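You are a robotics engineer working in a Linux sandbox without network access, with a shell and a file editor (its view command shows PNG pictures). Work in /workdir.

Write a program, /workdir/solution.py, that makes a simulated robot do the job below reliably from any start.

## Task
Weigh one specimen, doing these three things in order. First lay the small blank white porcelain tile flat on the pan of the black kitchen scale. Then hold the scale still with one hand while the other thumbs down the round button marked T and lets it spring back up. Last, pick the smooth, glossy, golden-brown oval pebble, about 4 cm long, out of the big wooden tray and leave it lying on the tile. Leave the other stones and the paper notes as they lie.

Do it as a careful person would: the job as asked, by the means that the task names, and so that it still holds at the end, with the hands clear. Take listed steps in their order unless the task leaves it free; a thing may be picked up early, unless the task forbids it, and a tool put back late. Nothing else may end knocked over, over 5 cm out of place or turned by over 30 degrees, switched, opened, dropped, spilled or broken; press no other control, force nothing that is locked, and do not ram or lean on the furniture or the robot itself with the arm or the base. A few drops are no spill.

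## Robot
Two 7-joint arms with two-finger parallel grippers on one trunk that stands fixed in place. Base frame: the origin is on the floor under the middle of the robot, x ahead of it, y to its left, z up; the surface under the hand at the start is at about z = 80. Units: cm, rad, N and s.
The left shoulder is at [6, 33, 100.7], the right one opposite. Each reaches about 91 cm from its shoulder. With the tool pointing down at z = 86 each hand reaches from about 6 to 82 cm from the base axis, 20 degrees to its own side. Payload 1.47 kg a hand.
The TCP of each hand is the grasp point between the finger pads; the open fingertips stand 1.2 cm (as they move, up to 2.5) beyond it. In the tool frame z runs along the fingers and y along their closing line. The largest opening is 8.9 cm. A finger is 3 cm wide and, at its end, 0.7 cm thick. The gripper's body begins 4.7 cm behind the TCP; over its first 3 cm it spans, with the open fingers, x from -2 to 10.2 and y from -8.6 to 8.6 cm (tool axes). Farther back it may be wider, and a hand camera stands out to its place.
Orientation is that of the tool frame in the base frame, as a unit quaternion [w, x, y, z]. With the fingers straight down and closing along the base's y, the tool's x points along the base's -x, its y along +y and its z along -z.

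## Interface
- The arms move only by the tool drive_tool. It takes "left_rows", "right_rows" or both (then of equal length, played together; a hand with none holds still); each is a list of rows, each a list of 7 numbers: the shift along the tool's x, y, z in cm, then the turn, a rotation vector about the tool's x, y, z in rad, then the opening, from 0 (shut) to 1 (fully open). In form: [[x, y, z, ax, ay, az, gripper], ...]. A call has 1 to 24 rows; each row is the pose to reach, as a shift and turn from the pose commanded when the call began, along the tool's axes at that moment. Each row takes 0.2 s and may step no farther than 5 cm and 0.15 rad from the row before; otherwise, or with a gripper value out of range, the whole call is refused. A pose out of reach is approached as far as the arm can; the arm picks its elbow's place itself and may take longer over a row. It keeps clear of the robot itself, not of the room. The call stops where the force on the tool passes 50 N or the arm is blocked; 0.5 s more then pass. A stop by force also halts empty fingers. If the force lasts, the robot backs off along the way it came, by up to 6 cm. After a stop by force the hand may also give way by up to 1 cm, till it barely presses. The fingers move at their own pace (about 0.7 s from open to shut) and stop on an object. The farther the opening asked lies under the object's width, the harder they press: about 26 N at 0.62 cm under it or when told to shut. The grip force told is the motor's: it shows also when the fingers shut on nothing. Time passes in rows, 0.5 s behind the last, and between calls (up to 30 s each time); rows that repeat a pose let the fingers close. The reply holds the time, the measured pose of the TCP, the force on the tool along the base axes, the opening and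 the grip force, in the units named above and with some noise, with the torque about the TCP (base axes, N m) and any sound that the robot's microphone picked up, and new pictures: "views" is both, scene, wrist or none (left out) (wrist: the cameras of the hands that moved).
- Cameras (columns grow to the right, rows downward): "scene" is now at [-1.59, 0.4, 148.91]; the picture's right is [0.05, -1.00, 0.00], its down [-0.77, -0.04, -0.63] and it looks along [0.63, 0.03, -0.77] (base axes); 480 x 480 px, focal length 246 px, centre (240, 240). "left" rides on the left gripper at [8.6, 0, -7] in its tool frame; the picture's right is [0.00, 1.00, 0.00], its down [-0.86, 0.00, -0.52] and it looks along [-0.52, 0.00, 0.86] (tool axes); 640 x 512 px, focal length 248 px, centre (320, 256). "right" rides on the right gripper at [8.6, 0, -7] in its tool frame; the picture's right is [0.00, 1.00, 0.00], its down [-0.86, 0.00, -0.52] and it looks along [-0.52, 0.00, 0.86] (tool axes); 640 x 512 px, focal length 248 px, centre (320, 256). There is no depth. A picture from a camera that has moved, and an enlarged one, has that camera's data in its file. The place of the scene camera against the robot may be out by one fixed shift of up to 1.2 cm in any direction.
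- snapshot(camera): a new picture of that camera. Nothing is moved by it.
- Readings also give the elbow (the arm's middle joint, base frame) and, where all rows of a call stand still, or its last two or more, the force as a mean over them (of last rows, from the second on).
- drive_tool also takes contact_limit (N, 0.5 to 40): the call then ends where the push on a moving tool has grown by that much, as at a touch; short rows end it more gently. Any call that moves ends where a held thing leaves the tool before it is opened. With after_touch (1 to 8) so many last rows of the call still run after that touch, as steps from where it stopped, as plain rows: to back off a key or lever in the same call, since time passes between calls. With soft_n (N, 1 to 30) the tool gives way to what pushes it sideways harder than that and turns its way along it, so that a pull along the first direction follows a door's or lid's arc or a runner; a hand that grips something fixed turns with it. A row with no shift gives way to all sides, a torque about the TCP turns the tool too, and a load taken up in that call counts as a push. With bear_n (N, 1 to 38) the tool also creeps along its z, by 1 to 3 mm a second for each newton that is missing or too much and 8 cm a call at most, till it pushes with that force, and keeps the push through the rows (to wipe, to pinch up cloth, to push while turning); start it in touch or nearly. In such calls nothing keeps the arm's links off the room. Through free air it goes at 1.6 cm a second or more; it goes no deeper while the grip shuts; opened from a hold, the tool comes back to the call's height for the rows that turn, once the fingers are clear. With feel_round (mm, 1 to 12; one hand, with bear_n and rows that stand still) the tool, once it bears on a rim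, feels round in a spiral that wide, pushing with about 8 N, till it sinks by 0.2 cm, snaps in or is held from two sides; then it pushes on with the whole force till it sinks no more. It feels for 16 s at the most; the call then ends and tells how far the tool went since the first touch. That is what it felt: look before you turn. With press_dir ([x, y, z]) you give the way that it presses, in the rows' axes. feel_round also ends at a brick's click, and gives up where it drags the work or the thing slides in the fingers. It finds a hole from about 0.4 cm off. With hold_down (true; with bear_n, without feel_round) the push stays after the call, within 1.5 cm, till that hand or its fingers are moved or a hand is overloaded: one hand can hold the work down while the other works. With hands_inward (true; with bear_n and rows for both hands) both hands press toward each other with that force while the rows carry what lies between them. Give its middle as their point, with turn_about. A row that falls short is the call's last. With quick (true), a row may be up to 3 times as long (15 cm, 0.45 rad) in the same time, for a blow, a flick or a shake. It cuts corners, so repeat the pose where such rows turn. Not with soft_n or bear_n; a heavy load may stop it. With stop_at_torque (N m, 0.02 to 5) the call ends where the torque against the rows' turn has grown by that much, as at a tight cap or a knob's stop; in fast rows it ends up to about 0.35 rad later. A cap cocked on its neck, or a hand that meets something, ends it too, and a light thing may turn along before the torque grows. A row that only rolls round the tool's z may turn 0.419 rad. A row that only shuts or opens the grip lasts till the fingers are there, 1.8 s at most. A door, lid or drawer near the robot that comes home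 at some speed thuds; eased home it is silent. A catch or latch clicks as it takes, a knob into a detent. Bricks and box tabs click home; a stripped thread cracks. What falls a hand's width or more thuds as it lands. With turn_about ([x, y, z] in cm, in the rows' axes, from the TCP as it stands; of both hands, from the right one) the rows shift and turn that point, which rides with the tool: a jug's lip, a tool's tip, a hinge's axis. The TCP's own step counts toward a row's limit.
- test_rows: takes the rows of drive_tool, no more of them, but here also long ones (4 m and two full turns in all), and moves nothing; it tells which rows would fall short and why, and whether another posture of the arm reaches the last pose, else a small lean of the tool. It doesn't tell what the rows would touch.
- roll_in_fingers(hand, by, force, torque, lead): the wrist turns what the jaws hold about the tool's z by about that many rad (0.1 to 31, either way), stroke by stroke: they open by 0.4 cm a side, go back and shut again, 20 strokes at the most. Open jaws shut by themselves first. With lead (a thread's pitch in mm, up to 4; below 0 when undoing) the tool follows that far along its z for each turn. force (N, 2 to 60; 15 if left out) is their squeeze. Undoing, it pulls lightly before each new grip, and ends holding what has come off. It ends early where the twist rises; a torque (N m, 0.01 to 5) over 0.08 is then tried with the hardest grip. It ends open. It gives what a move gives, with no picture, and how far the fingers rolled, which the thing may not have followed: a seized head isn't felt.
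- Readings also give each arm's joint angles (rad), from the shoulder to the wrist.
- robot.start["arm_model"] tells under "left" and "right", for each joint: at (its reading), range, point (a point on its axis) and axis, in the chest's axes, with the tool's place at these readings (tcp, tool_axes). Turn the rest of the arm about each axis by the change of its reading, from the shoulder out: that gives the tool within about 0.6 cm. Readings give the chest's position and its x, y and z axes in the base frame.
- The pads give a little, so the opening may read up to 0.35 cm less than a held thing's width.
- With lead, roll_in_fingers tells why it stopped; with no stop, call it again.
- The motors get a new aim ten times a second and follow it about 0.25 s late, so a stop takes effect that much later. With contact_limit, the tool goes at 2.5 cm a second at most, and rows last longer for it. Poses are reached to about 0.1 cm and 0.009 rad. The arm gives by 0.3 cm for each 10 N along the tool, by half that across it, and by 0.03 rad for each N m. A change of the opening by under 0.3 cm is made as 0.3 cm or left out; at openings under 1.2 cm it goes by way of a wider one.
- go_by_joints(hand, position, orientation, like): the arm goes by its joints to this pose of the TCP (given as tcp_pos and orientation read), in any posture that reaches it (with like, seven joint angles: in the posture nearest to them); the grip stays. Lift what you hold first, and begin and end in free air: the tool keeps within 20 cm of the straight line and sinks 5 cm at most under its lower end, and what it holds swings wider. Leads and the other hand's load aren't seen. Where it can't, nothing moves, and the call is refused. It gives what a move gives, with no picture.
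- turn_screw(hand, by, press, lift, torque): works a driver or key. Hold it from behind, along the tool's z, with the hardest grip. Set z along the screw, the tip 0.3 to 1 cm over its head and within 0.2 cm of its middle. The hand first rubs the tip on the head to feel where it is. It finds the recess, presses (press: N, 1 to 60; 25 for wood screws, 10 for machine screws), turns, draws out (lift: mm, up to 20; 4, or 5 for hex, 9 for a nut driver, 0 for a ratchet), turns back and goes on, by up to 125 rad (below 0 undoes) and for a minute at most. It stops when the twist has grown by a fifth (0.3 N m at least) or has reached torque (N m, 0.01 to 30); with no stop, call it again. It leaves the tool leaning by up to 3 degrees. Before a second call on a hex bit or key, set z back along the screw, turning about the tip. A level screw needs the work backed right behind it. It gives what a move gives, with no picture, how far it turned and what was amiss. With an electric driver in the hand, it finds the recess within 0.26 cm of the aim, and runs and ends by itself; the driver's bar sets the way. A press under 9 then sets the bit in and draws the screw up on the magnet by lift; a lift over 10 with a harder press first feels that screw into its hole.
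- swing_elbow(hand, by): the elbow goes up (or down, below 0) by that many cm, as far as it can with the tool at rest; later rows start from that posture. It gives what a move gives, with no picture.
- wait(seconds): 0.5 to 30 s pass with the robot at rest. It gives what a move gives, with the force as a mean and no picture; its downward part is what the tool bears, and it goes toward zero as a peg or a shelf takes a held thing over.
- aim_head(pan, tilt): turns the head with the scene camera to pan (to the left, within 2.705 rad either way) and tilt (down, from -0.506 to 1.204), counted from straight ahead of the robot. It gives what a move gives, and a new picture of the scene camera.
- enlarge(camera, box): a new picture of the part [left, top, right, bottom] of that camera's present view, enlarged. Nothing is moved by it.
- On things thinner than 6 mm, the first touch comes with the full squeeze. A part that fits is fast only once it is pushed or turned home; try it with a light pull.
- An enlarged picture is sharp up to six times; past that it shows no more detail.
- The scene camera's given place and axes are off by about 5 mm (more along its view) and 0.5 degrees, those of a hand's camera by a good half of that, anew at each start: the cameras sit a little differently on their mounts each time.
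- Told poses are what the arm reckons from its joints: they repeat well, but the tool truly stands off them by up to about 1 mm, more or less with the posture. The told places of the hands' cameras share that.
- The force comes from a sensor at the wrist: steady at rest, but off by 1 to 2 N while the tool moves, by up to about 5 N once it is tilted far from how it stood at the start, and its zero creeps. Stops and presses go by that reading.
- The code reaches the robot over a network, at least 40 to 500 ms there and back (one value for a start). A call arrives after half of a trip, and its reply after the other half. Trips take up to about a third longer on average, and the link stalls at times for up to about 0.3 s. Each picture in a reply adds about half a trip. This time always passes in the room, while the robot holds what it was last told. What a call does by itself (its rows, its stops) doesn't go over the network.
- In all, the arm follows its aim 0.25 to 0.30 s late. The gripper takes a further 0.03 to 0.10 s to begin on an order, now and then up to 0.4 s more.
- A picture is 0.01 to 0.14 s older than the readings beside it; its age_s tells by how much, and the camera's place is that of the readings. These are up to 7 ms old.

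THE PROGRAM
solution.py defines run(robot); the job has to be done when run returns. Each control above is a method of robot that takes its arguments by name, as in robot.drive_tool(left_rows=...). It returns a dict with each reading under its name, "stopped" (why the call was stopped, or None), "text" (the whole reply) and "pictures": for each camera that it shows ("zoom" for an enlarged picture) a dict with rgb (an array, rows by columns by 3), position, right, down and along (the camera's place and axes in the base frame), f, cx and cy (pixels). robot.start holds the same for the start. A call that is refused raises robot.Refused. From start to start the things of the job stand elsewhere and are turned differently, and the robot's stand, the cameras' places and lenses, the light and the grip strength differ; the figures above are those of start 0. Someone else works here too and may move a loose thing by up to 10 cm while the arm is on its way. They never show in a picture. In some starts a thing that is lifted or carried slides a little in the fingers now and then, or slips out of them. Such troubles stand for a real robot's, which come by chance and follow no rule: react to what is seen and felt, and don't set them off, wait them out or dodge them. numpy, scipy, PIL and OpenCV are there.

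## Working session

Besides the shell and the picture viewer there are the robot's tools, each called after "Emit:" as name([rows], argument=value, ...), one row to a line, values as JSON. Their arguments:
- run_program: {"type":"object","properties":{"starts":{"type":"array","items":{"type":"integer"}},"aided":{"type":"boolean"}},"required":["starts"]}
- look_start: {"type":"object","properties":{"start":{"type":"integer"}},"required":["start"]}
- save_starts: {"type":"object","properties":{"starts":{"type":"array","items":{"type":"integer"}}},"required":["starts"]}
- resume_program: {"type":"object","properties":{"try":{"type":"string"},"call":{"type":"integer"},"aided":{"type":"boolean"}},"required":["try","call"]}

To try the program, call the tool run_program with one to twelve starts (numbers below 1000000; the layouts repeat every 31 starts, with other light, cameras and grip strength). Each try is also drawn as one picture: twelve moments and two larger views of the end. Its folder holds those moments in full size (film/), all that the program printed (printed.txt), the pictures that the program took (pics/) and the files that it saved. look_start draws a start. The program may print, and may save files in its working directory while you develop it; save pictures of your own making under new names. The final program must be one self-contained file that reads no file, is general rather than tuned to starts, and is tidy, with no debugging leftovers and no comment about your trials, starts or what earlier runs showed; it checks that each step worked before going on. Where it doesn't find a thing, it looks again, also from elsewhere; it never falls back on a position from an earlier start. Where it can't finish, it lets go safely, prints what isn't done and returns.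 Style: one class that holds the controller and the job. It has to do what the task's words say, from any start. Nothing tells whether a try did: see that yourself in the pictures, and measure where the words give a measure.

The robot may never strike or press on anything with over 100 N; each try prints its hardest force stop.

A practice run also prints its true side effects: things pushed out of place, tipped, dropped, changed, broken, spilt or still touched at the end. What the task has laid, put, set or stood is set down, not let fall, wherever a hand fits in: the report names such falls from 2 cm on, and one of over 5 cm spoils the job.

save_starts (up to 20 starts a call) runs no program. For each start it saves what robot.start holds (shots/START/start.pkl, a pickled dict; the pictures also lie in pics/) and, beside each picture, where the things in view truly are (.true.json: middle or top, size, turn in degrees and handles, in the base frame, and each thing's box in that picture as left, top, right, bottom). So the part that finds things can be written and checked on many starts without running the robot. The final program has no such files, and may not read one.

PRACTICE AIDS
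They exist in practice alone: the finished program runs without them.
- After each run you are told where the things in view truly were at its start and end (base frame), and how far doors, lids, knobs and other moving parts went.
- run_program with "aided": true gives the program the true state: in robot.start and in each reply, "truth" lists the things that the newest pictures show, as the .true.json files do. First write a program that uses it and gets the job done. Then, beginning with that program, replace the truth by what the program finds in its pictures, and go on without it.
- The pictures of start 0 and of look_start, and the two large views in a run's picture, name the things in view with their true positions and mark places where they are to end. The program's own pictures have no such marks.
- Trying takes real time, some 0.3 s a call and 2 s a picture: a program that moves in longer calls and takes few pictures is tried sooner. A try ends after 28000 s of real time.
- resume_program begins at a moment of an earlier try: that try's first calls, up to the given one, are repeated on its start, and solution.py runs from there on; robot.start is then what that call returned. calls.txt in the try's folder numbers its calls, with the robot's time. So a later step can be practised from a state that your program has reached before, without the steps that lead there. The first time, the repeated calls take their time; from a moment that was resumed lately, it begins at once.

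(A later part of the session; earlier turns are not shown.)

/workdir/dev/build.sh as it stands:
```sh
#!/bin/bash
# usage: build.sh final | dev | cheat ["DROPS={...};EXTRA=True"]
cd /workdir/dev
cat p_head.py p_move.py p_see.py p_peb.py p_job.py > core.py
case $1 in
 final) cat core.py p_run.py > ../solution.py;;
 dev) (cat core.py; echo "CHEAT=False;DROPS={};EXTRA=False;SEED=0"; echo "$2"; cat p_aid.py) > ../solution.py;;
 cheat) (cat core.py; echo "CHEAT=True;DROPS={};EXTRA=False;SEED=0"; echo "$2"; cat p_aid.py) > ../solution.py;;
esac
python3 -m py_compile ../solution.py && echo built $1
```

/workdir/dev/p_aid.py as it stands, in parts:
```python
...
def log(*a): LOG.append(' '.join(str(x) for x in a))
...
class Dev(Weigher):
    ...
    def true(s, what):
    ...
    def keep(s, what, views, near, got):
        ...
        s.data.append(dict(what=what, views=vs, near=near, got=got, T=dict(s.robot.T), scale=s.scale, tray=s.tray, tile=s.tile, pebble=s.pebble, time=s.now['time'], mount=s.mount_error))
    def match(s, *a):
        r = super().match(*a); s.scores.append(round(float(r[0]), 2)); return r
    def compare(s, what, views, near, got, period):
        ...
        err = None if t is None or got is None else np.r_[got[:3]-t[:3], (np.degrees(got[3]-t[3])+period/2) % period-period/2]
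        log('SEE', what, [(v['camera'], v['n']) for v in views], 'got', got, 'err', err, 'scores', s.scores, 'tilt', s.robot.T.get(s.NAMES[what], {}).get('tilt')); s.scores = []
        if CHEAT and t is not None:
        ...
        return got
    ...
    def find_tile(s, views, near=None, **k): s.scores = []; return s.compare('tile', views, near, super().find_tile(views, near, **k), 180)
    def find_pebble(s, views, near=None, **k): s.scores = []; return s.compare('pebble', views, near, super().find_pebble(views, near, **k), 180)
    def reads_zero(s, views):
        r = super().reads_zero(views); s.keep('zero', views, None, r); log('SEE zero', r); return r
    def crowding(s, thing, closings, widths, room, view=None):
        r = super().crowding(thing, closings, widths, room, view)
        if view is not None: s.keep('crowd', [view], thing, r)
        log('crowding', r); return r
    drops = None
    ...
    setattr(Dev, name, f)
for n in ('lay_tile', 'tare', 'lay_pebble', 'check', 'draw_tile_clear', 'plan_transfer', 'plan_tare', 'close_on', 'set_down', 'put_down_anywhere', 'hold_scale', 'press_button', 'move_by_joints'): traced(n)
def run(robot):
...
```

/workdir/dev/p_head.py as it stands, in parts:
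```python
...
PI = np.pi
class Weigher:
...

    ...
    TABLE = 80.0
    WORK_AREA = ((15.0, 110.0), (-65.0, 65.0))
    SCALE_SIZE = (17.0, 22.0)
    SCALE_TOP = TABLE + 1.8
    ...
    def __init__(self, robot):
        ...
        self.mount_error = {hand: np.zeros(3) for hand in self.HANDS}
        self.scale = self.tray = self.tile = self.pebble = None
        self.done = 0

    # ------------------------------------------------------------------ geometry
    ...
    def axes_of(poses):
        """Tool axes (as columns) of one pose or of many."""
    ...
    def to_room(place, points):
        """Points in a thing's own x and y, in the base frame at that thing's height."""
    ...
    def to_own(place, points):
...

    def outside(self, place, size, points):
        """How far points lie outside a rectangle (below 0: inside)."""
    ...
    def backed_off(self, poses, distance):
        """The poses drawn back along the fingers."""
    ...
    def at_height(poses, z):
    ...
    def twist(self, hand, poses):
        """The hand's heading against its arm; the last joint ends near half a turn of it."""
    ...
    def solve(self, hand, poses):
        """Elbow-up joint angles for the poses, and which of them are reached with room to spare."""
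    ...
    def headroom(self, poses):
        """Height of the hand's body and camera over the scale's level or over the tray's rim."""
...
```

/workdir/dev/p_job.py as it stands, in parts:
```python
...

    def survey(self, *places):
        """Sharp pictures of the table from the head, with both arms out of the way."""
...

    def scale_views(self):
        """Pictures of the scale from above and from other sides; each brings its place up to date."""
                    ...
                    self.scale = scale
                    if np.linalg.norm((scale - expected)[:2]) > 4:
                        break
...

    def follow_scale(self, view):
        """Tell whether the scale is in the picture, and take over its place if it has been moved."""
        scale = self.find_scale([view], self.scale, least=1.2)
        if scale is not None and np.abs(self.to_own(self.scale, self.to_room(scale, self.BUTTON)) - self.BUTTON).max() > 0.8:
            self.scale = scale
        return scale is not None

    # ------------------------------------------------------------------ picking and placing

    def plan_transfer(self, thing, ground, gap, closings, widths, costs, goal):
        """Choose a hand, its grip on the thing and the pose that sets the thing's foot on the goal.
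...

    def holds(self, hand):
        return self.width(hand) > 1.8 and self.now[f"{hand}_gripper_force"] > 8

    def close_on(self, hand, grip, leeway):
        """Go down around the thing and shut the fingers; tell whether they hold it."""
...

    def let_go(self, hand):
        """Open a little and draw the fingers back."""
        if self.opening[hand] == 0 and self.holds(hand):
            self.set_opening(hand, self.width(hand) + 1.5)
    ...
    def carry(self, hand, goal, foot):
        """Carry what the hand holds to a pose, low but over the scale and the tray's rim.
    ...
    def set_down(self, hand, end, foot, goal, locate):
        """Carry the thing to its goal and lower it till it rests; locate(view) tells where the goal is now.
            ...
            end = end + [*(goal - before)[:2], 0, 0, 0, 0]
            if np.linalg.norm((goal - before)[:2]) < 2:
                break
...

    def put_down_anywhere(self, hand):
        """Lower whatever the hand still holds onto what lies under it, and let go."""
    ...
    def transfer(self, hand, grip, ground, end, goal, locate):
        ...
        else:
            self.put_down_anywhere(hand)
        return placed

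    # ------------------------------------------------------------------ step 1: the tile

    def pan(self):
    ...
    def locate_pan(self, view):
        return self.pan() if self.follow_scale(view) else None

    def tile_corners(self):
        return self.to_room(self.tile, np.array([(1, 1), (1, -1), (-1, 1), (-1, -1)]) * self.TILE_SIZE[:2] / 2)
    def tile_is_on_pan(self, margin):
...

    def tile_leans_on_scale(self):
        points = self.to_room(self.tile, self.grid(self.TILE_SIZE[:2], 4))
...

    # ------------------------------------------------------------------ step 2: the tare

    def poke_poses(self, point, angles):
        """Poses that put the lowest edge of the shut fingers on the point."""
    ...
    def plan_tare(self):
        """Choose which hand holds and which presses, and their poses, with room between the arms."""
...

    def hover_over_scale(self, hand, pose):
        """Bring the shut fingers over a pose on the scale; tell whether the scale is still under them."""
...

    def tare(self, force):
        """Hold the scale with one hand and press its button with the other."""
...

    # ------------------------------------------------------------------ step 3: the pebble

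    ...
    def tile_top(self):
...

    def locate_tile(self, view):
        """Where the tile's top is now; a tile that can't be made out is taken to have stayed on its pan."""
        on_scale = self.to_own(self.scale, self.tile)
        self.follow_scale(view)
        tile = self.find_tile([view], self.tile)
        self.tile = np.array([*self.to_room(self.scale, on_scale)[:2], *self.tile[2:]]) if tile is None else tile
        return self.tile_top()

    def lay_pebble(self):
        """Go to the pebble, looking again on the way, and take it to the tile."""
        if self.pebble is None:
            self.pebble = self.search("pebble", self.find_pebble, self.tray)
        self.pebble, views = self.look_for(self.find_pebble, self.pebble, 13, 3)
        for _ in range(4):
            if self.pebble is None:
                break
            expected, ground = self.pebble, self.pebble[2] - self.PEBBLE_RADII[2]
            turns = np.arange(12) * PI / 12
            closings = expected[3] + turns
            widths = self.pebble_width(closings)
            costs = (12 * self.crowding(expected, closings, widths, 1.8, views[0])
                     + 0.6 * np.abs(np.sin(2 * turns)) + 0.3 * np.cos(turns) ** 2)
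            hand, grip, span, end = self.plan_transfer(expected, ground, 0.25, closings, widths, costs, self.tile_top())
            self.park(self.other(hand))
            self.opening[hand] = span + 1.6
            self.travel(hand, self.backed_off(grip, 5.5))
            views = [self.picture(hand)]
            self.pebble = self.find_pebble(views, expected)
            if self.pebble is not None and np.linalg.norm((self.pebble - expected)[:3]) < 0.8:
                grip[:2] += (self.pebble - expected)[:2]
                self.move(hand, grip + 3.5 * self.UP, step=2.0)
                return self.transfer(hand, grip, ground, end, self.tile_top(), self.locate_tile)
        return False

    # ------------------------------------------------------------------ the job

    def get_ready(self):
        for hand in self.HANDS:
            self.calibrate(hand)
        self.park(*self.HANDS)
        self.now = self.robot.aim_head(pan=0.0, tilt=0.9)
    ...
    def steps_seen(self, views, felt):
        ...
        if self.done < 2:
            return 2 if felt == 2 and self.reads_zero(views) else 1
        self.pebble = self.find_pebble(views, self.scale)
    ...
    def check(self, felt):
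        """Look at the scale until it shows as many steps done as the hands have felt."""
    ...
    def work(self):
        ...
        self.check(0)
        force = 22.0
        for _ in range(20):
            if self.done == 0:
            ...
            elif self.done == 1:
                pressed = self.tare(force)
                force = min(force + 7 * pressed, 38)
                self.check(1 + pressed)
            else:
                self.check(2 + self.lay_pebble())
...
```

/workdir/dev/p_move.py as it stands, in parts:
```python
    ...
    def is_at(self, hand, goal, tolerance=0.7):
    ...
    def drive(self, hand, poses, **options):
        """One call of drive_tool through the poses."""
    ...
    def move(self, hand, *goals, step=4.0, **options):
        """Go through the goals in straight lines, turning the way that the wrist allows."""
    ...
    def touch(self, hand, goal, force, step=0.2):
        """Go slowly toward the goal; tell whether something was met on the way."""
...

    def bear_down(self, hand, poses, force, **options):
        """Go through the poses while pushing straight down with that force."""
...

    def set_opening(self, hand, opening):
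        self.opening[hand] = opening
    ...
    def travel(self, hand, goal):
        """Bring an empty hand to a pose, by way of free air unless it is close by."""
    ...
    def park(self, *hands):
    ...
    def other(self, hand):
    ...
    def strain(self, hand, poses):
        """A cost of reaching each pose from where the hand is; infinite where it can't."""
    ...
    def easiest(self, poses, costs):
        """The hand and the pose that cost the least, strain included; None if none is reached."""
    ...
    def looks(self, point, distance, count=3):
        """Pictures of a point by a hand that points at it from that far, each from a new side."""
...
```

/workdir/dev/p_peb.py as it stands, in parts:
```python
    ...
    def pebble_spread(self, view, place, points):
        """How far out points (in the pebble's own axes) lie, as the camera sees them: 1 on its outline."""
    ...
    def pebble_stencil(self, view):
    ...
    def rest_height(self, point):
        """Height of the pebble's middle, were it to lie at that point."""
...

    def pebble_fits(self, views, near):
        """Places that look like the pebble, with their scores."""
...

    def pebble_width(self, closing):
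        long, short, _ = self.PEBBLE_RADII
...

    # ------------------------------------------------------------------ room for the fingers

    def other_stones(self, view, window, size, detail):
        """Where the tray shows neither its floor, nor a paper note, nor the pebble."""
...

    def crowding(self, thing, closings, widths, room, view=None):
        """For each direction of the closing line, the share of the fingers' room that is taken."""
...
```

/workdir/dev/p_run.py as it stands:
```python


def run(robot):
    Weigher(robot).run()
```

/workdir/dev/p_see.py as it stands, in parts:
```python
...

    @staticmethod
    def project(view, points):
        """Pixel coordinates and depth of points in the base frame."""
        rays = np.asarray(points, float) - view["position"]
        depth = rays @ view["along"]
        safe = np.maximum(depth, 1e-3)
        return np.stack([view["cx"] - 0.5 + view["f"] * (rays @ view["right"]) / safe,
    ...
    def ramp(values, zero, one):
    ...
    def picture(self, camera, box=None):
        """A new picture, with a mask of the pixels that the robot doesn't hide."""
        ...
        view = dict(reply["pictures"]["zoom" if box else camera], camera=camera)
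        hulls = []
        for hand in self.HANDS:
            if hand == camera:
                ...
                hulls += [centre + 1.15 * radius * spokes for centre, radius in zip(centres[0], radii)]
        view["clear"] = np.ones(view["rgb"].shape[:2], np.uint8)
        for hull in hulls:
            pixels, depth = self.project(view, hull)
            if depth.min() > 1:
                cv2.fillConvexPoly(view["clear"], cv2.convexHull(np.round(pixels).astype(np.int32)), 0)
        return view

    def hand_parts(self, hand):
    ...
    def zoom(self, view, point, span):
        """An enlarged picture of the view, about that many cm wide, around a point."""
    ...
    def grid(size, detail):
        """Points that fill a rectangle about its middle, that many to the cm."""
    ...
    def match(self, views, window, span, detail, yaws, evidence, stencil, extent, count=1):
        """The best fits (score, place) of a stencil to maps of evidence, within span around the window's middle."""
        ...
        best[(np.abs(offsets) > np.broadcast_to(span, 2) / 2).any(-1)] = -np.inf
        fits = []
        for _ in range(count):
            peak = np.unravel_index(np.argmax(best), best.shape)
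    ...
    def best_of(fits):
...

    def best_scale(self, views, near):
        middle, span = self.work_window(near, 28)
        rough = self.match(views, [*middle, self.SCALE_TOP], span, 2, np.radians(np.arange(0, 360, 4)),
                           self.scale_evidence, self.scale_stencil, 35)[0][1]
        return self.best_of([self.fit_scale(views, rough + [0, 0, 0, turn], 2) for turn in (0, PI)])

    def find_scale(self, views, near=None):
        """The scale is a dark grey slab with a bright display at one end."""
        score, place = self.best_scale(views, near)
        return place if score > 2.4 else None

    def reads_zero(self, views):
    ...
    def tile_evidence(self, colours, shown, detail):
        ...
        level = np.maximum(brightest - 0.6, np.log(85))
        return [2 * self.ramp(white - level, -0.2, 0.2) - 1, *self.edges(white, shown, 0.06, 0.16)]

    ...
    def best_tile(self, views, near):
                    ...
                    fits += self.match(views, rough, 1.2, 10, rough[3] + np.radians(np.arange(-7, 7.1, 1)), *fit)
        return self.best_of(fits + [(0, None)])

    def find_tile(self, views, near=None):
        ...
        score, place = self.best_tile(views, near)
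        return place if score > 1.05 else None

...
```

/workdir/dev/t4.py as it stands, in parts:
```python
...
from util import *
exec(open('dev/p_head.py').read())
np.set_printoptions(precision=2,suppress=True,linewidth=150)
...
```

View /workdir/dev/m.png

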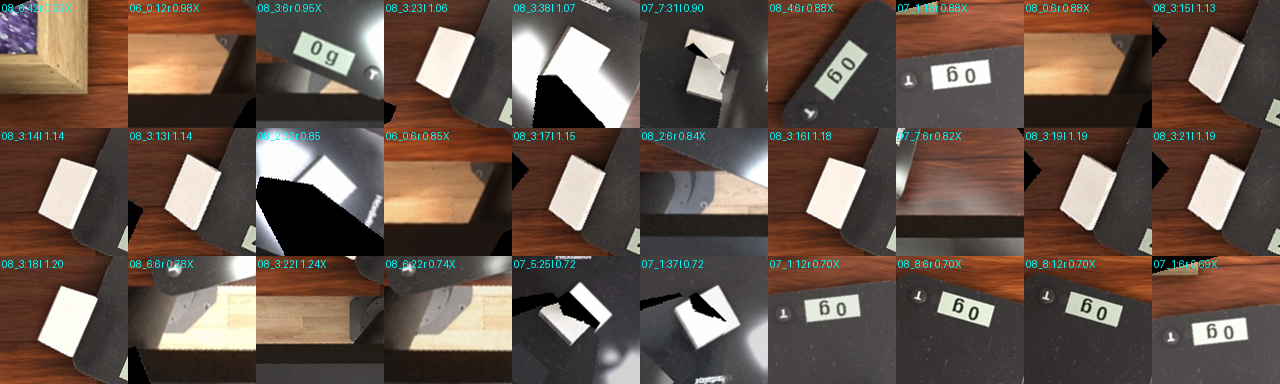

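```bash
cd /workdir && python3 - <<'E'
def between(a,b,new):
    global s
    i=s.index(a); j=s.index(b,i) if b else len(s); s=s[:i]+new+s[j:]
def sub(a,b):
    global s
    assert a in s, a
    s=s.replace(a,b)
p='dev/p_head.py'; s=open(p).read()
sub('''        self.scale = self.tray = self.tile = self.pebble = None
        self.done = 0
''','''        self.head_error = np.zeros(3)
        self.scale = self.tray = self.tile = self.pebble = None
        self.bare_table = None
        self.look_alikes, self.failed_grips = [], []
        self.presses = self.done = 0
''')
sub('''    def outside(self''','''    @staticmethod
    def apart(a, b):
        """Level distance between two places."""
        return np.linalg.norm(np.asarray(a)[..., :2] - np.asarray(b)[..., :2], axis=-1)

    def outside(self''')
open(p,'w').write(s)

p='dev/p_see.py'; s=open(p).read()
sub('''        hulls = []
        for hand''','''        if camera == "scene":
            view["position"] = view["position"] + self.head_error
        hulls = []
        for hand''')
sub('''        view["clear"] = np.ones(view["rgb"].shape[:2], np.uint8)
        for hull in hulls:
''','''        view["clear"] = np.ones(view["rgb"].shape[:2], np.uint8)
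        return self.masked(view, hulls)

    def masked(self, view, hulls):
        """The view with the pixels that these convex bodies cover marked as hidden."""
        for hull in hulls:
''')
sub('''    def best_scale(self, views, near):
        middle, span = self.work_window(near, 28)
        rough = self.match(views, [*middle, self.SCALE_TOP], span, 2, np.radians(np.arange(0, 360, 4)),
                           self.scale_evidence, self.scale_stencil, 35)[0][1]
        return self.best_of([self.fit_scale(views, rough + [0, 0, 0, turn], 2) for turn in (0, PI)])

    def find_scale(self, views, near=None):
        """The scale is a dark grey slab with a bright display at one end."""
        score, place = self.best_scale(views, near)
        return place if score > 2.4 else None
''','''    def rough_scale(self, views, near, yaws):
        middle, span = self.work_window(near, 28)
        return self.match(views, [*middle, self.SCALE_TOP], span, 2, yaws, self.scale_evidence, self.scale_stencil, 35)[0][1]

    def find_scale(self, views, near=None):
        """The scale is a dark grey slab with a bright display at one end."""
        rough = self.rough_scale(views, near, np.radians(np.arange(0, 360, 4)))
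        score, place = self.best_of([self.fit_scale(views, rough + [0, 0, 0, turn], 2) for turn in (0, PI)])
        return place if score > 2.3 else None

    def shifted_scale(self, views):
        """Score and place of the best fit that a push could have taken the scale to."""
        return self.fit_scale(views, self.rough_scale(views, self.scale, self.scale[3] + np.radians(np.arange(-40, 41, 4))), 2)

    def scale_has_moved(self, view):
        """A close view shows only a part of the scale, so another place has to fit clearly better."""
        return self.shifted_scale([view])[0] > self.fit_scale([view], self.scale, 1)[0] + 0.35
''')
sub('''        return [2 * self.ramp(white - level, -0.2, 0.2) - 1, *self''','''        plain = self.ramp(colours.max(-1) - white, 0.42, 0.26)
        return [2 * plain * self.ramp(white - level, -0.2, 0.2) - 1, *self''')
sub('''        fits = []
        for ground in (self.TABLE, self.SCALE_TOP):''','''        display = self.to_room(self.scale, self.DISPLAY)
        fits = []
        for ground in (self.TABLE, self.SCALE_TOP):''')
sub('''        return self.best_of(fits + [(0, None)])
''','''        return self.best_of([(score - 0.5 * (self.apart(place, display) < 2), place) for score, place in fits] + [(0, None)])
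''')
sub("score > 1.05 else","score > 0.92 else")
open(p,'w').write(s)

p='dev/p_peb.py'; s=open(p).read()
between('    def pebble_fits(','    def pebble_width(','''    def pebble_fits(self, views, middle, span, evidence, stencil):
        """Scores and places of what fits the pebble's outline best, each set on what it would lie on."""
        parts = np.ceil(np.broadcast_to(span, 2) / 32)
        yaws, eye = np.arange(12) * PI / 12, views[0]["position"]
        rough = []
        for index in np.ndindex(*parts.astype(int)):
            window = [*middle[:2] + span * ((np.array(index) + 0.5) / parts - 0.5), self.SCALE_TOP + 0.4]
            rough += self.match(views, window, span / parts, 6, yaws, evidence, stencil, 8, count=4)
        fits = []
        for _, place in sorted(rough, key=lambda fit: -fit[0])[:6]:
            for _ in range(2):
                place = eye + (place[:3] - eye) * (self.rest_height(place) - eye[2]) / (place[2] - eye[2])
            fits += self.match(views, place, 1.2, 10, yaws, evidence, stencil, 8)
        return fits

    def find_pebble(self, views, near, span=30, besides=()):
        """The pebble is a smooth, dark amber oval."""
        fits = self.pebble_fits(views, near, span, self.pebble_evidence, self.pebble_stencil(views[0]))
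        return self.best_of([(1.2, None)] + [fit for fit in fits if all(self.apart(fit[1], place) > 2 for place in besides)])[1]

    def find_fallen_pebble(self, views):
        """On the table, whose colour it shares, the pebble shows as a small change in the head's pictures."""
        earlier_views, earlier_scale = self.bare_table
        corners = np.array([(1, 1), (1, -1), (-1, 1), (-1, -1)]) / 2
        hulls = [np.vstack([self.to_room(self.at_height(place, z), corners * size) for z in (self.TABLE, place[2])])
                 for place, size in ((self.scale, self.SCALE_SIZE), (earlier_scale, self.SCALE_SIZE), (self.tray, self.TRAY_SIZE))]
        changes = []
        for view, earlier in zip(views[1:], earlier_views[1:]):
            change = cv2.GaussianBlur(np.log((view["rgb"] + 8.0) / (earlier["rgb"] + 8.0)).astype(np.float32), (0, 0), 1)
            change = np.abs(change - cv2.GaussianBlur(np.clip(change, -0.3, 0.3), (0, 0), 20))
            changes.append(self.masked(dict(view, rgb=change, clear=view["clear"] & earlier["clear"]), hulls))

        def evidence(colours, shown, detail):
            return [self.ramp(np.linalg.norm(np.exp(colours) - 8, axis=-1), 0.06, 0.2)]

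        def stencil(points, place, detail):
            spread = self.pebble_spread(views[0], place, points)
            body, around = self.ramp(spread, 1.1, 0.9), self.ramp(np.abs(spread - 1.4), 0.35, 0.25)
            return [body / body.sum() - around / around.sum()]

        return self.best_of([(0.3, None)] + self.pebble_fits(changes, *self.work_window(None, 0), evidence, stencil))[1]

''')
between('    def crowding(',None,'''    def crowding(self, thing, grips, room, view=None):
        """For each grip, the share of the fingers' room that is taken."""
        ground, size, detail = self.ground_at(thing, 0.7), (14, 14), 8
        window = np.array([*thing[:2], ground, 0])
        points = self.to_room(window, self.grid(size, detail))
        blocked = 1.0 * (np.abs(self.outside(self.tray, self.TRAY_SIZE, points) + 0.3) < 1.1)
        if ground == self.TABLE:
            blocked += self.outside(self.scale, self.SCALE_SIZE, points) < 0.3
        elif ground == self.SCALE_TOP:
            blocked += self.apart(self.to_own(self.scale, points), self.BUTTON) < 1.1
        elif view is not None:
            blocked += self.other_stones(view, window, size, detail)
        if thing is self.pebble and thing[2] < self.rest_height(self.tile):
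            blocked += 0.2 * (self.outside(self.tile, self.TILE_SIZE, points) < 0.2)
        shares = []
        for closing, width, shift in grips:
            along, across = np.abs(np.moveaxis(self.to_own([*thing[:3], closing], points) - [0, shift], -1, 0))
            shares.append(blocked[(along > width / 2) & (along < width / 2 + room) & (across < self.FINGER_HALF_WIDTH + 0.3)].mean())
        return np.array(shares)
''')
open(p,'w').write(s)

p='dev/p_job.py'; s=open(p).read()
between('    def survey(','    def scale_views(','''    def survey(self):
        """Sharp pictures of the table from the head, with both arms out of the way."""
        self.park(*self.HANDS)
        view = self.picture("scene")
        return [view] + [self.zoom(view, np.array([45, y, self.TABLE]), 65) for y in (25, -25)]

    def look_for(self, find, point, distance, count=3):
        """Look at a point from so many sides until the thing is found near it; its place and the picture."""
        for views in self.looks(point, distance, count):
            place = find(views, point)
            if place is not None:
                return place, views[0]
        return None, None

    def look_around(self, name, find, spots):
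        """Look for a thing with the hands, over one spot after another."""
        for x, y, *_ in spots:
            place = self.look_for(find, np.array([x, y, self.TABLE]), 22, 1)[0]
            if place is not None:
                return place
        raise RuntimeError(f"the {name} can't be found")

    def search(self, name, find):
        """Look for a thing on the table from the head, then with the hands."""
        place = find(self.survey())
        return self.look_around(name, find, self.TABLE_SPOTS) if place is None else place

    def search_pebble(self):
        """Look for the pebble in the tray and, once it has been moved, on the table too."""
        if self.bare_table is None:
            seen = self.find_tile(self.survey(), self.tile)
            if seen is not None and self.apart(seen, self.tile) < 3:
                self.head_error[:2] = (self.tile - seen)[:2]
                self.tray += [*self.head_error, 0]
        views = self.survey()
        place = self.find_fallen_pebble(views) if self.bare_table else None
        self.bare_table = self.bare_table or (views, self.scale)
        if place is None:
            middles = self.to_room(self.tray, [(-10, -13), (-10, 13)])
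            views += [self.zoom(views[0], middle, 42) for middle in middles]
            place = self.find_pebble(views, self.tray, self.TRAY_SIZE[0], self.look_alikes)
        if place is None:
            place = self.look_around("pebble", self.find_pebble, self.to_room(self.tray, [(-15, y) for y in (0, -16, 16)]))
        return place

''')
between('    def follow_scale(','    # ------------------------------------------------------------------ picking','''    def follow_scale(self, view):
        """If a hand's picture shows that the scale was moved, find its new place with the head's help."""
        if self.scale_has_moved(view):
            rough = self.shifted_scale([view, self.zoom(self.picture("scene"), self.scale, 55)])[1]
            self.scale = self.fit_scale([view], rough, 3)[1]

''')
sub("np.linalg.norm((scale - expected)[:2]) > 4","self.apart(scale, expected) > 4")
between('    def plan_transfer(','    def holds(','''    def plan_transfer(self, thing, ground, gap, options, costs, goal):
        """Choose a hand, its grip on the thing and the pose that sets the thing's foot on the goal.

        Each option is a direction of the closing line, the thing's width along it and a shift across it.
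        The fingertips stay a gap above the ground. For a far reach the hand pitches about its
        closing line, by the same angle at both ends, so that the thing stays level.
        """
        pitches = np.array([-0.3, -0.15, 0, 0.15, 0.3, 0.45, 0.6, 0.75])
        headings = np.arange(24) * PI / 12

        def poses_at(point, heading, pitch, width, shift):
            poses = np.zeros((len(heading), 6))
            poses[:, 3], poses[:, 4] = heading, pitch
            side = np.sign(pitch)
            corner = np.stack([-side * self.FINGER_HALF_WIDTH, 0 * side, np.interp(width, *self.TIP_REACH)], 1)
            ahead = shift - side * np.clip(self.FINGER_HALF_WIDTH - 3 * np.abs(pitch), 0.55, None)
            lowest = point + np.stack([ahead * np.cos(heading), ahead * np.sin(heading), gap + 0 * side], 1)
            poses[:, :3] = lowest - (self.axes_of(poses) @ corner[..., None])[..., 0]
            return poses

        which, flip, pitch = (a.ravel() for a in np.meshgrid(np.argsort(costs)[:12], (-1, 1), pitches))
        closing, width, shift = options[which].T
        grips = poses_at([*thing[:2], ground], closing + flip * PI / 2, pitch, width, flip * shift)
        end_heading, end_pitch = (a.ravel() for a in np.meshgrid(headings, pitches))
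        ends = poses_at(goal, end_heading, end_pitch, np.full(len(end_pitch), width.mean()), 0)
        costs = costs[which] + 2.5 * np.abs(pitch) + 0.2 * (pitch < 0) + np.where(self.headroom(grips) > 0, 0, np.inf)
        for failed in self.failed_grips:
            costs += 1.5 * (self.apart(grips, failed) < 0.6) * (np.abs(np.sin(grips[:, 3] - failed[3])) < 0.4)
        best = np.inf, None
        for hand in self.HANDS:
            grip_cost = costs + self.strain(hand, grips) + np.where(self.solve(hand, grips + 8 * self.UP)[1], 0, np.inf)
            end_cost = self.strain(hand, ends) + np.where(self.headroom(ends) > 0.5, 0, np.inf)
            swing = np.abs(self.twist(hand, grips)[:, None] - self.twist(hand, ends))
            total = np.where(pitch[:, None] == end_pitch, grip_cost[:, None] + end_cost + 0.2 * swing, np.inf)
            i, j = np.unravel_index(np.argmin(total), total.shape)
            if total[i, j] < best[0]:
                end = poses_at(goal, end_heading[[j]], pitch[[i]], width[[i]], flip[i] * shift[i])[0]
                best = total[i, j], (hand, grips[i], width[i], end)
        if best[1] is None:
            raise RuntimeError("neither hand reaches both the thing and its place")
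        return best[1]

''')
between('    def close_on(','    def let_go(','''    def close_on(self, hand, grip, width):
        """Go down around the thing and shut the fingers; tell whether they hold it.

        They shut fully only on something solid, so that they never pinch up what lies under them.
        """
        self.move(hand, grip + 3 * self.UP, grip, step=0.4, contact_limit=3)
        leeway = 0.6 + 0.4 * sum(self.apart(grip, failed) < 2 for failed in self.failed_grips)
        if self.pose(hand)[2] < grip[2] + min(leeway, 2.2):
            if self.now["stopped"]:
                self.move(hand, self.pose(hand) + 0.25 * self.UP)
            opening, narrow = self.opening[hand], min(width - 1.5, 2.0 + 0.9 * (width - 3.8))
            self.set_opening(hand, narrow)
            self.set_opening(hand, 0 if self.width(hand) > narrow + 0.3 else opening)
        return self.holds(hand)

''')
sub('''    def holds(self, hand):
        return self.width(hand) > 1.8''','''    def holds(self, hand):
        return self.opening[hand] == 0 and self.width(hand) > 1.5''')
s=s.replace("if self.opening[hand] == 0 and self.holds(hand):","if self.holds(hand):")
sub("np.linalg.norm((goal - before)[:2]) < 2","self.apart(goal, before) < 2")
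between('    def put_down_anywhere(','    # ------------------------------------------------------------------ step 1','''    def put_down(self, hand):
        """Lower whatever the hand still holds onto what lies under it, and let go."""
        if self.holds(hand):
            self.touch(hand, self.at_height(self.pose(hand), self.TABLE + 1.5), 2.5, step=0.3)
        self.let_go(hand)

    def transfer(self, hand, grip, width, ground, end, goal, locate):
        """Grip the thing and set it down on its goal, or else put it back; tell whether it felt right."""
        if not self.close_on(hand, grip, width):
            self.failed_grips.append(grip)
        elif self.set_down(hand, end, grip[2] - ground, goal, locate):
            self.let_go(hand)
            return True
        elif self.holds(hand):
            self.carry(hand, grip + 2 * self.UP, grip[2] - ground)
        self.put_down(hand)
        return False

''')
sub('''        return self.pan() if self.follow_scale(view) else None
''','''        self.follow_scale(view)
        return self.pan()
''')
between('    def tile_leans_on_scale(','    # ------------------------------------------------------------------ step 2','''    def push_tile_off_edge(self):
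        """A tile that leans on the scale with no room for the fingers is pushed outward by its raised end."""
        own = self.to_own(self.scale, self.tile)
        side = np.eye(2)[np.argmax(np.abs(own) - np.array(self.SCALE_SIZE) / 2)] * np.sign(own)
        outward = self.to_room([0, 0, 0, self.scale[3]], side)
        behind = self.FINGER_THICKNESS + 1.0 - ((self.tile_corners() - self.tile[:3]) @ outward).min()
        length = behind - self.outside(self.scale, self.SCALE_SIZE, self.tile) + 0.8
        heading = np.arctan2(outward[1], outward[0])
        angles = np.array([(heading + turn, pitch, 0) for turn in (-PI / 2, PI / 2) for pitch in (0, 0.25)])
        poses = self.poke_poses(self.at_height(self.tile[:3] - behind * outward, self.BUTTON_TOP + 0.1), angles)
        choice = self.easiest(poses, 3 * poses[:, 4])
        if choice is None:
            raise RuntimeError("the tile lies where it can't be gripped")
        hand, pose = choice
        self.park(self.other(hand))
        self.opening[hand] = 0
        self.travel(hand, pose + 5 * self.UP)
        self.set_opening(hand, 0)
        if not self.touch(hand, pose, 2.5, step=0.4):
            self.touch(hand, pose + [*length * outward, 0, 0, 0], 6, step=0.4)
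        self.let_go(hand)

    def lay_tile(self):
        """Go to the tile, looking again on the way, and take it to the pan."""
        if self.tile is None:
            self.tile = self.search("tile", self.find_tile)
        for distance in (11, 4.5, 4.5, 4.5, 4.5):
            options = np.array([(self.tile[3] + turn, width, shift) for turn, width in zip((0, PI / 2), self.TILE_SIZE)
                                for shift in (0, -1, 1, -2, 2)])
            crowding, ground = self.crowding(self.tile, options, 2.2), self.ground_at(self.tile, 0.7)
            if distance < 5 and crowding.min() > 0 and abs(self.outside(self.scale, self.SCALE_SIZE, self.tile) - 1) < 2.5:
                self.push_tile_off_edge()
                break
            costs = 0.5 * (options[:, 1] + np.abs(options[:, 2])) + 3 * (crowding > 0) + 20 * crowding
            hand, grip, width, end = self.plan_transfer(self.tile, ground, 0.1, options, costs, self.pan())
            hover = self.backed_off(grip, distance)
            self.park(self.other(hand))
            self.opening[hand] = width + 2.0
            if distance < 5 and self.is_at(hand, hover, 0.6):
                return self.transfer(hand, grip, width, ground, end, self.pan(), self.locate_pan)
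            self.travel(hand, hover)
            expected, self.tile = self.tile, self.find_tile([self.picture(hand)], self.tile)
            if self.tile is None:
                self.tile = self.look_for(self.find_tile, expected, 13)[0]
            if self.tile is None:
                break
        return False

''')
between('    def hover_over_scale(','    def tare(','''    def come_down_on_scale(self, hand, pose):
        """Bring the shut fingers into touch at a pose; tell whether the scale was still there."""
        self.opening[hand] = 0
        if not self.travel(hand, self.backed_off(pose, 6)):
            return False
        self.set_opening(hand, 0)
        if self.scale_has_moved(self.picture(hand)):
            return False
        self.move(hand, pose + 1.2 * self.UP, step=1.5)
        return self.touch(hand, pose - self.UP, 2.5, step=0.15) and abs(self.pose(hand)[2] - pose[2] + 0.1) < 0.6

    def push(self, hand, force, **options):
        """Push straight down with that force where the hand stands; tell whether it is borne."""
        pose = self.pose(hand)
        down = self.axes_of(pose).T @ [0, 0, -1]
        self.drive(hand, np.tile(pose, (4, 1)), bear_n=force, press_dir=down.tolist(), **options)
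        return self.now[f"{hand}_force"][2] > force / 2

''')
between('    def tare(','    # ------------------------------------------------------------------ step 3','''    def tare(self):
        """Hold the scale down with one hand while the other pushes the button to its stop and lifts off."""
        holder, hold, press = self.plan_tare()
        presser = self.other(holder)
        self.park(presser)
        pressed = (self.come_down_on_scale(holder, hold) and self.push(holder, 10, hold_down=True)
                   and self.come_down_on_scale(presser, press) and self.now[f"{holder}_force"][2] > 5
                   and self.push(presser, min(14 + 11 * self.presses, 36)))
        for hand in (presser, holder):
            if self.pose(hand)[2] < self.TRAY_RIM + 4:
                raised = self.pose(hand) + 2 * self.UP
                self.move(hand, raised, self.backed_off(raised, 3), step=1.0)
        self.presses += pressed
        return pressed

''')
between('    def locate_tile(','    # ------------------------------------------------------------------ the job','''    def locate_tile(self, view):
        """Where the tile's top is now; a tile that can't be made out is taken to have stayed on its pan."""
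        on_scale = self.to_own(self.scale, self.tile)
        self.follow_scale(view)
        expected = np.array([*self.to_room(self.scale, on_scale)[:2], *self.tile[2:]])
        tile = self.find_tile([view], expected)
        self.tile = expected if tile is None else tile
        return self.tile_top() if self.tile_is_on_pan(0) else None

    def lay_pebble(self):
        """Go to the pebble, looking again on the way, and take it to the tile."""
        if self.pebble is None:
            self.pebble = self.search_pebble()
        on_table, view = self.ground_at(self.pebble) == self.TABLE, None
        for attempt in range(4):
            expected = self.pebble
            if not on_table:
                self.pebble, view = self.look_for(self.find_pebble, expected, 13)
                if self.pebble is None:
                    self.look_alikes.append(expected)
                    break
            options = np.array([(self.pebble[3] + turn, self.pebble_width(turn), shift)
                                for turn in np.arange(12) * PI / 12 for shift in (0, -0.7, 0.7)])
            turns, slack = options[:, 0] - self.pebble[3], 3.0 if on_table else 1.6
            costs = (12 * self.crowding(self.pebble, options, slack / 2 + 1, view) + 1.2 * np.abs(options[:, 2])
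                     + 0.6 * np.abs(np.sin(2 * turns)) + 0.3 * np.cos(turns) ** 2)
            ground = self.pebble[2] - self.PEBBLE_RADII[2]
            hand, grip, width, end = self.plan_transfer(self.pebble, ground, 0.25, options, costs, self.tile_top())
            self.park(self.other(hand))
            self.opening[hand] = width + slack
            self.travel(hand, self.backed_off(grip, 5.5))
            if not on_table:
                seen = self.find_pebble([self.picture(hand)], self.pebble)
                if seen is not None and self.apart(seen, self.pebble) < 0.8:
                    grip[:2] += (seen - self.pebble)[:2] / 2
                elif attempt == 0 or self.apart(expected, self.pebble) > 0.8:
                    continue
            return self.transfer(hand, grip, width, ground, end, self.tile_top(), self.locate_tile)
        return False

''')
sub("return 2 if felt == 2 and self.reads_zero(views) else 1","return 2 if felt == 2 and (self.reads_zero(views) or self.presses > 2) else 1")
sub('''        force = 22.0
''','')
sub('''                pressed = self.tare(force)
                force = min(force + 7 * pressed, 38)
                self.check(1 + pressed)
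''','''                self.check(1 + self.tare())
''')
s=s.replace("self.put_down_anywhere(hand)","self.put_down(hand)")
open(p,'w').write(s)

p='dev/p_peb.py'; s=open(p).read()
between('    def pebble_width(','    # ------------------------------------------------------------------ room','''    def pebble_width(self, turn):
        """The pebble's width along a line at that angle to its length."""
        long, short, _ = self.PEBBLE_RADII
        return 2 * np.hypot(long * np.cos(turn), short * np.sin(turn))

''')
open(p,'w').write(s)
p='dev/p_head.py'; s=open(p).read()
sub('''    SCALE_SIZE =''','''    TABLE_SPOTS = ((42, 0), (42, 26), (42, -26), (42, 50), (42, -50), (64, -28))
    SCALE_SIZE =''')
open(p,'w').write(s)
p='dev/p_move.py'; s=open(p).read()
between('    def bear_down(','    def set_opening(','')
open(p,'w').write(s)

p='dev/p_aid.py'; s=open(p).read()
sub("s.scores.append(round(float(r[0]), 2)); return r","s.scores.append(round(float(r[0][0]), 2)); return r")
sub("def match(s, *a):\n        r = super().match(*a);","def match(s, *a, **k):\n        r = super().match(*a, **k);")
sub("'scores', s.scores,","'score', max(s.scores[-6:] if what == 'pebble' else s.scores[-2:] if what == 'scale' else [s.last]),")
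sub("    def find_pebble(s, views, near=None, **k): s.scores = []; return s.compare('pebble', views, near, super().find_pebble(views, near, **k), 180)",
"""    def find_pebble(s, views, near, *a): s.scores = []; return s.compare('pebble', views, near, super().find_pebble(views, near, *a), 180)
    def best_tile(s, *a):
        r = super().best_tile(*a); s.last = round(float(r[0]), 2); return r
    def find_fallen_pebble(s, views):
        s.scores = []; got = super().find_fallen_pebble(views); t = s.true('pebble')
        s.keep('fallen', views + s.bare_table[0], s.bare_table[1], got)
        log('SEE fallen', views[0]['n'], got, 'err', None if got is None else got[:3] - t[:3], 'true', t, s.scores[-6:], 'head', s.head_error); return got
    def scale_has_moved(s, view):
        s.scores = []; r = super().scale_has_moved(view); s.keep('scale', [view], s.scale, None)
        log('SEE moved', view['n'], r, s.scores[-2:], 'true shift', s.true('scale')[:2] - s.scale[:2]); return r""")
sub("""    def crowding(s, thing, closings, widths, room, view=None):
        r = super().crowding(thing, closings, widths, room, view)""","""    def crowding(s, thing, grips, room, view=None):
        r = super().crowding(thing, grips, room, view)""")
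sub("log('crowding', r)","log('crowding', r[::3] if len(r) > 12 else r)")
sub("'draw_tile_clear'","'push_tile_off_edge'"); sub("'put_down_anywhere', 'hold_scale', 'press_button'","'put_down', 'come_down_on_scale', 'push'")
open(p,'w').write(s)
E
python3 dev/e_tile.py '008*' | cut -c1-170; dev/build.sh dev "DROPS={'tile':['edge'],'pebble':['table']}"
```

```text
scene table 10 err max [1.4 1.4 0.  1. ] rms [0.74 0.73 0.   0.65]
   right [1.48 1.59 1.61 1.65 1.75 1.79 1.81 1.82 1.82 1.86]
   wrong []
scene tilted 2 err max [1.65 1.05 1.2  4.  ] rms [1.25 0.79 1.1  3.54]
   right [1.5  1.52]
   wrong []
wrist absent 19 err max [0.3  0.15 1.   3.5 ] rms [0.07 0.04 0.23 0.81]
   right [0.85 1.61 1.68 1.7 ]
   wrong [('008_2:6', 0.84), ('008_6:6', 0.78), ('008_6:22', 0.74), ('008_4:57', 0.65), ('008_4:6', 0.61), ('008_3:6', 0.59)]
wrist scale 60 err max [0.4  0.45 0.   1.  ] rms [0.21 0.18 0.   0.37]
   right [1.07 1.35 1.38 1.57 1.6  1.64 1.73 1.76 1.76 1.77 1.77 1.78 1.78 1.79 1.8  1.8 ]
   wrong [('008_6:42', 0.46)]
wrist table 26 err max [0.38 0.5  0.   1.  ] rms [0.18 0.23 0.   0.6 ]
   right [1.57 1.63 1.7  1.72 1.81 1.83 1.84 1.84 1.87 1.88 1.88 1.89 1.89 1.89 1.89 1.9 ]
   wrong []
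wrist tilted 35 err max [ 0.7  0.7  1.5 10. ] rms [0.33 0.35 1.02 4.19]
   right [1.06 1.13 1.14 1.14 1.15 1.18 1.19 1.19 1.2  1.2  1.21 1.22 1.22 1.24 1.25 1.25]
   wrong []
92.96046042442322
built dev
```

```bash
cd /workdir && python3 - <<'E'
def sub(a,b):
    global s
    assert a in s, a
    s=s.replace(a,b)
p='dev/p_job.py'; s=open(p).read()
sub("min(width - 1.5, 2.0 + 0.9 * (width - 3.8))","width - 1.8")
sub('''        if self.tile is None:
            self.tile = self.search("tile", self.find_tile)
''','''        self.tile = self.search("tile", self.find_tile, self.scale)
''')
sub('''    def search(self, name, find):''','''    def search(self, name, find, *first_spots):''')
sub("self.look_around(name, find, self.TABLE_SPOTS)","self.look_around(name, find, first_spots + self.TABLE_SPOTS)")
open(p,'w').write(s)
p='dev/p_see.py'; s=open(p).read()
sub("score > 0.92 else","score > 1.0 else")
open(p,'w').write(s)
E
dev/build.sh dev "DROPS={'tile':['edge'],'pebble':['table']}"
```

```text
built dev
```

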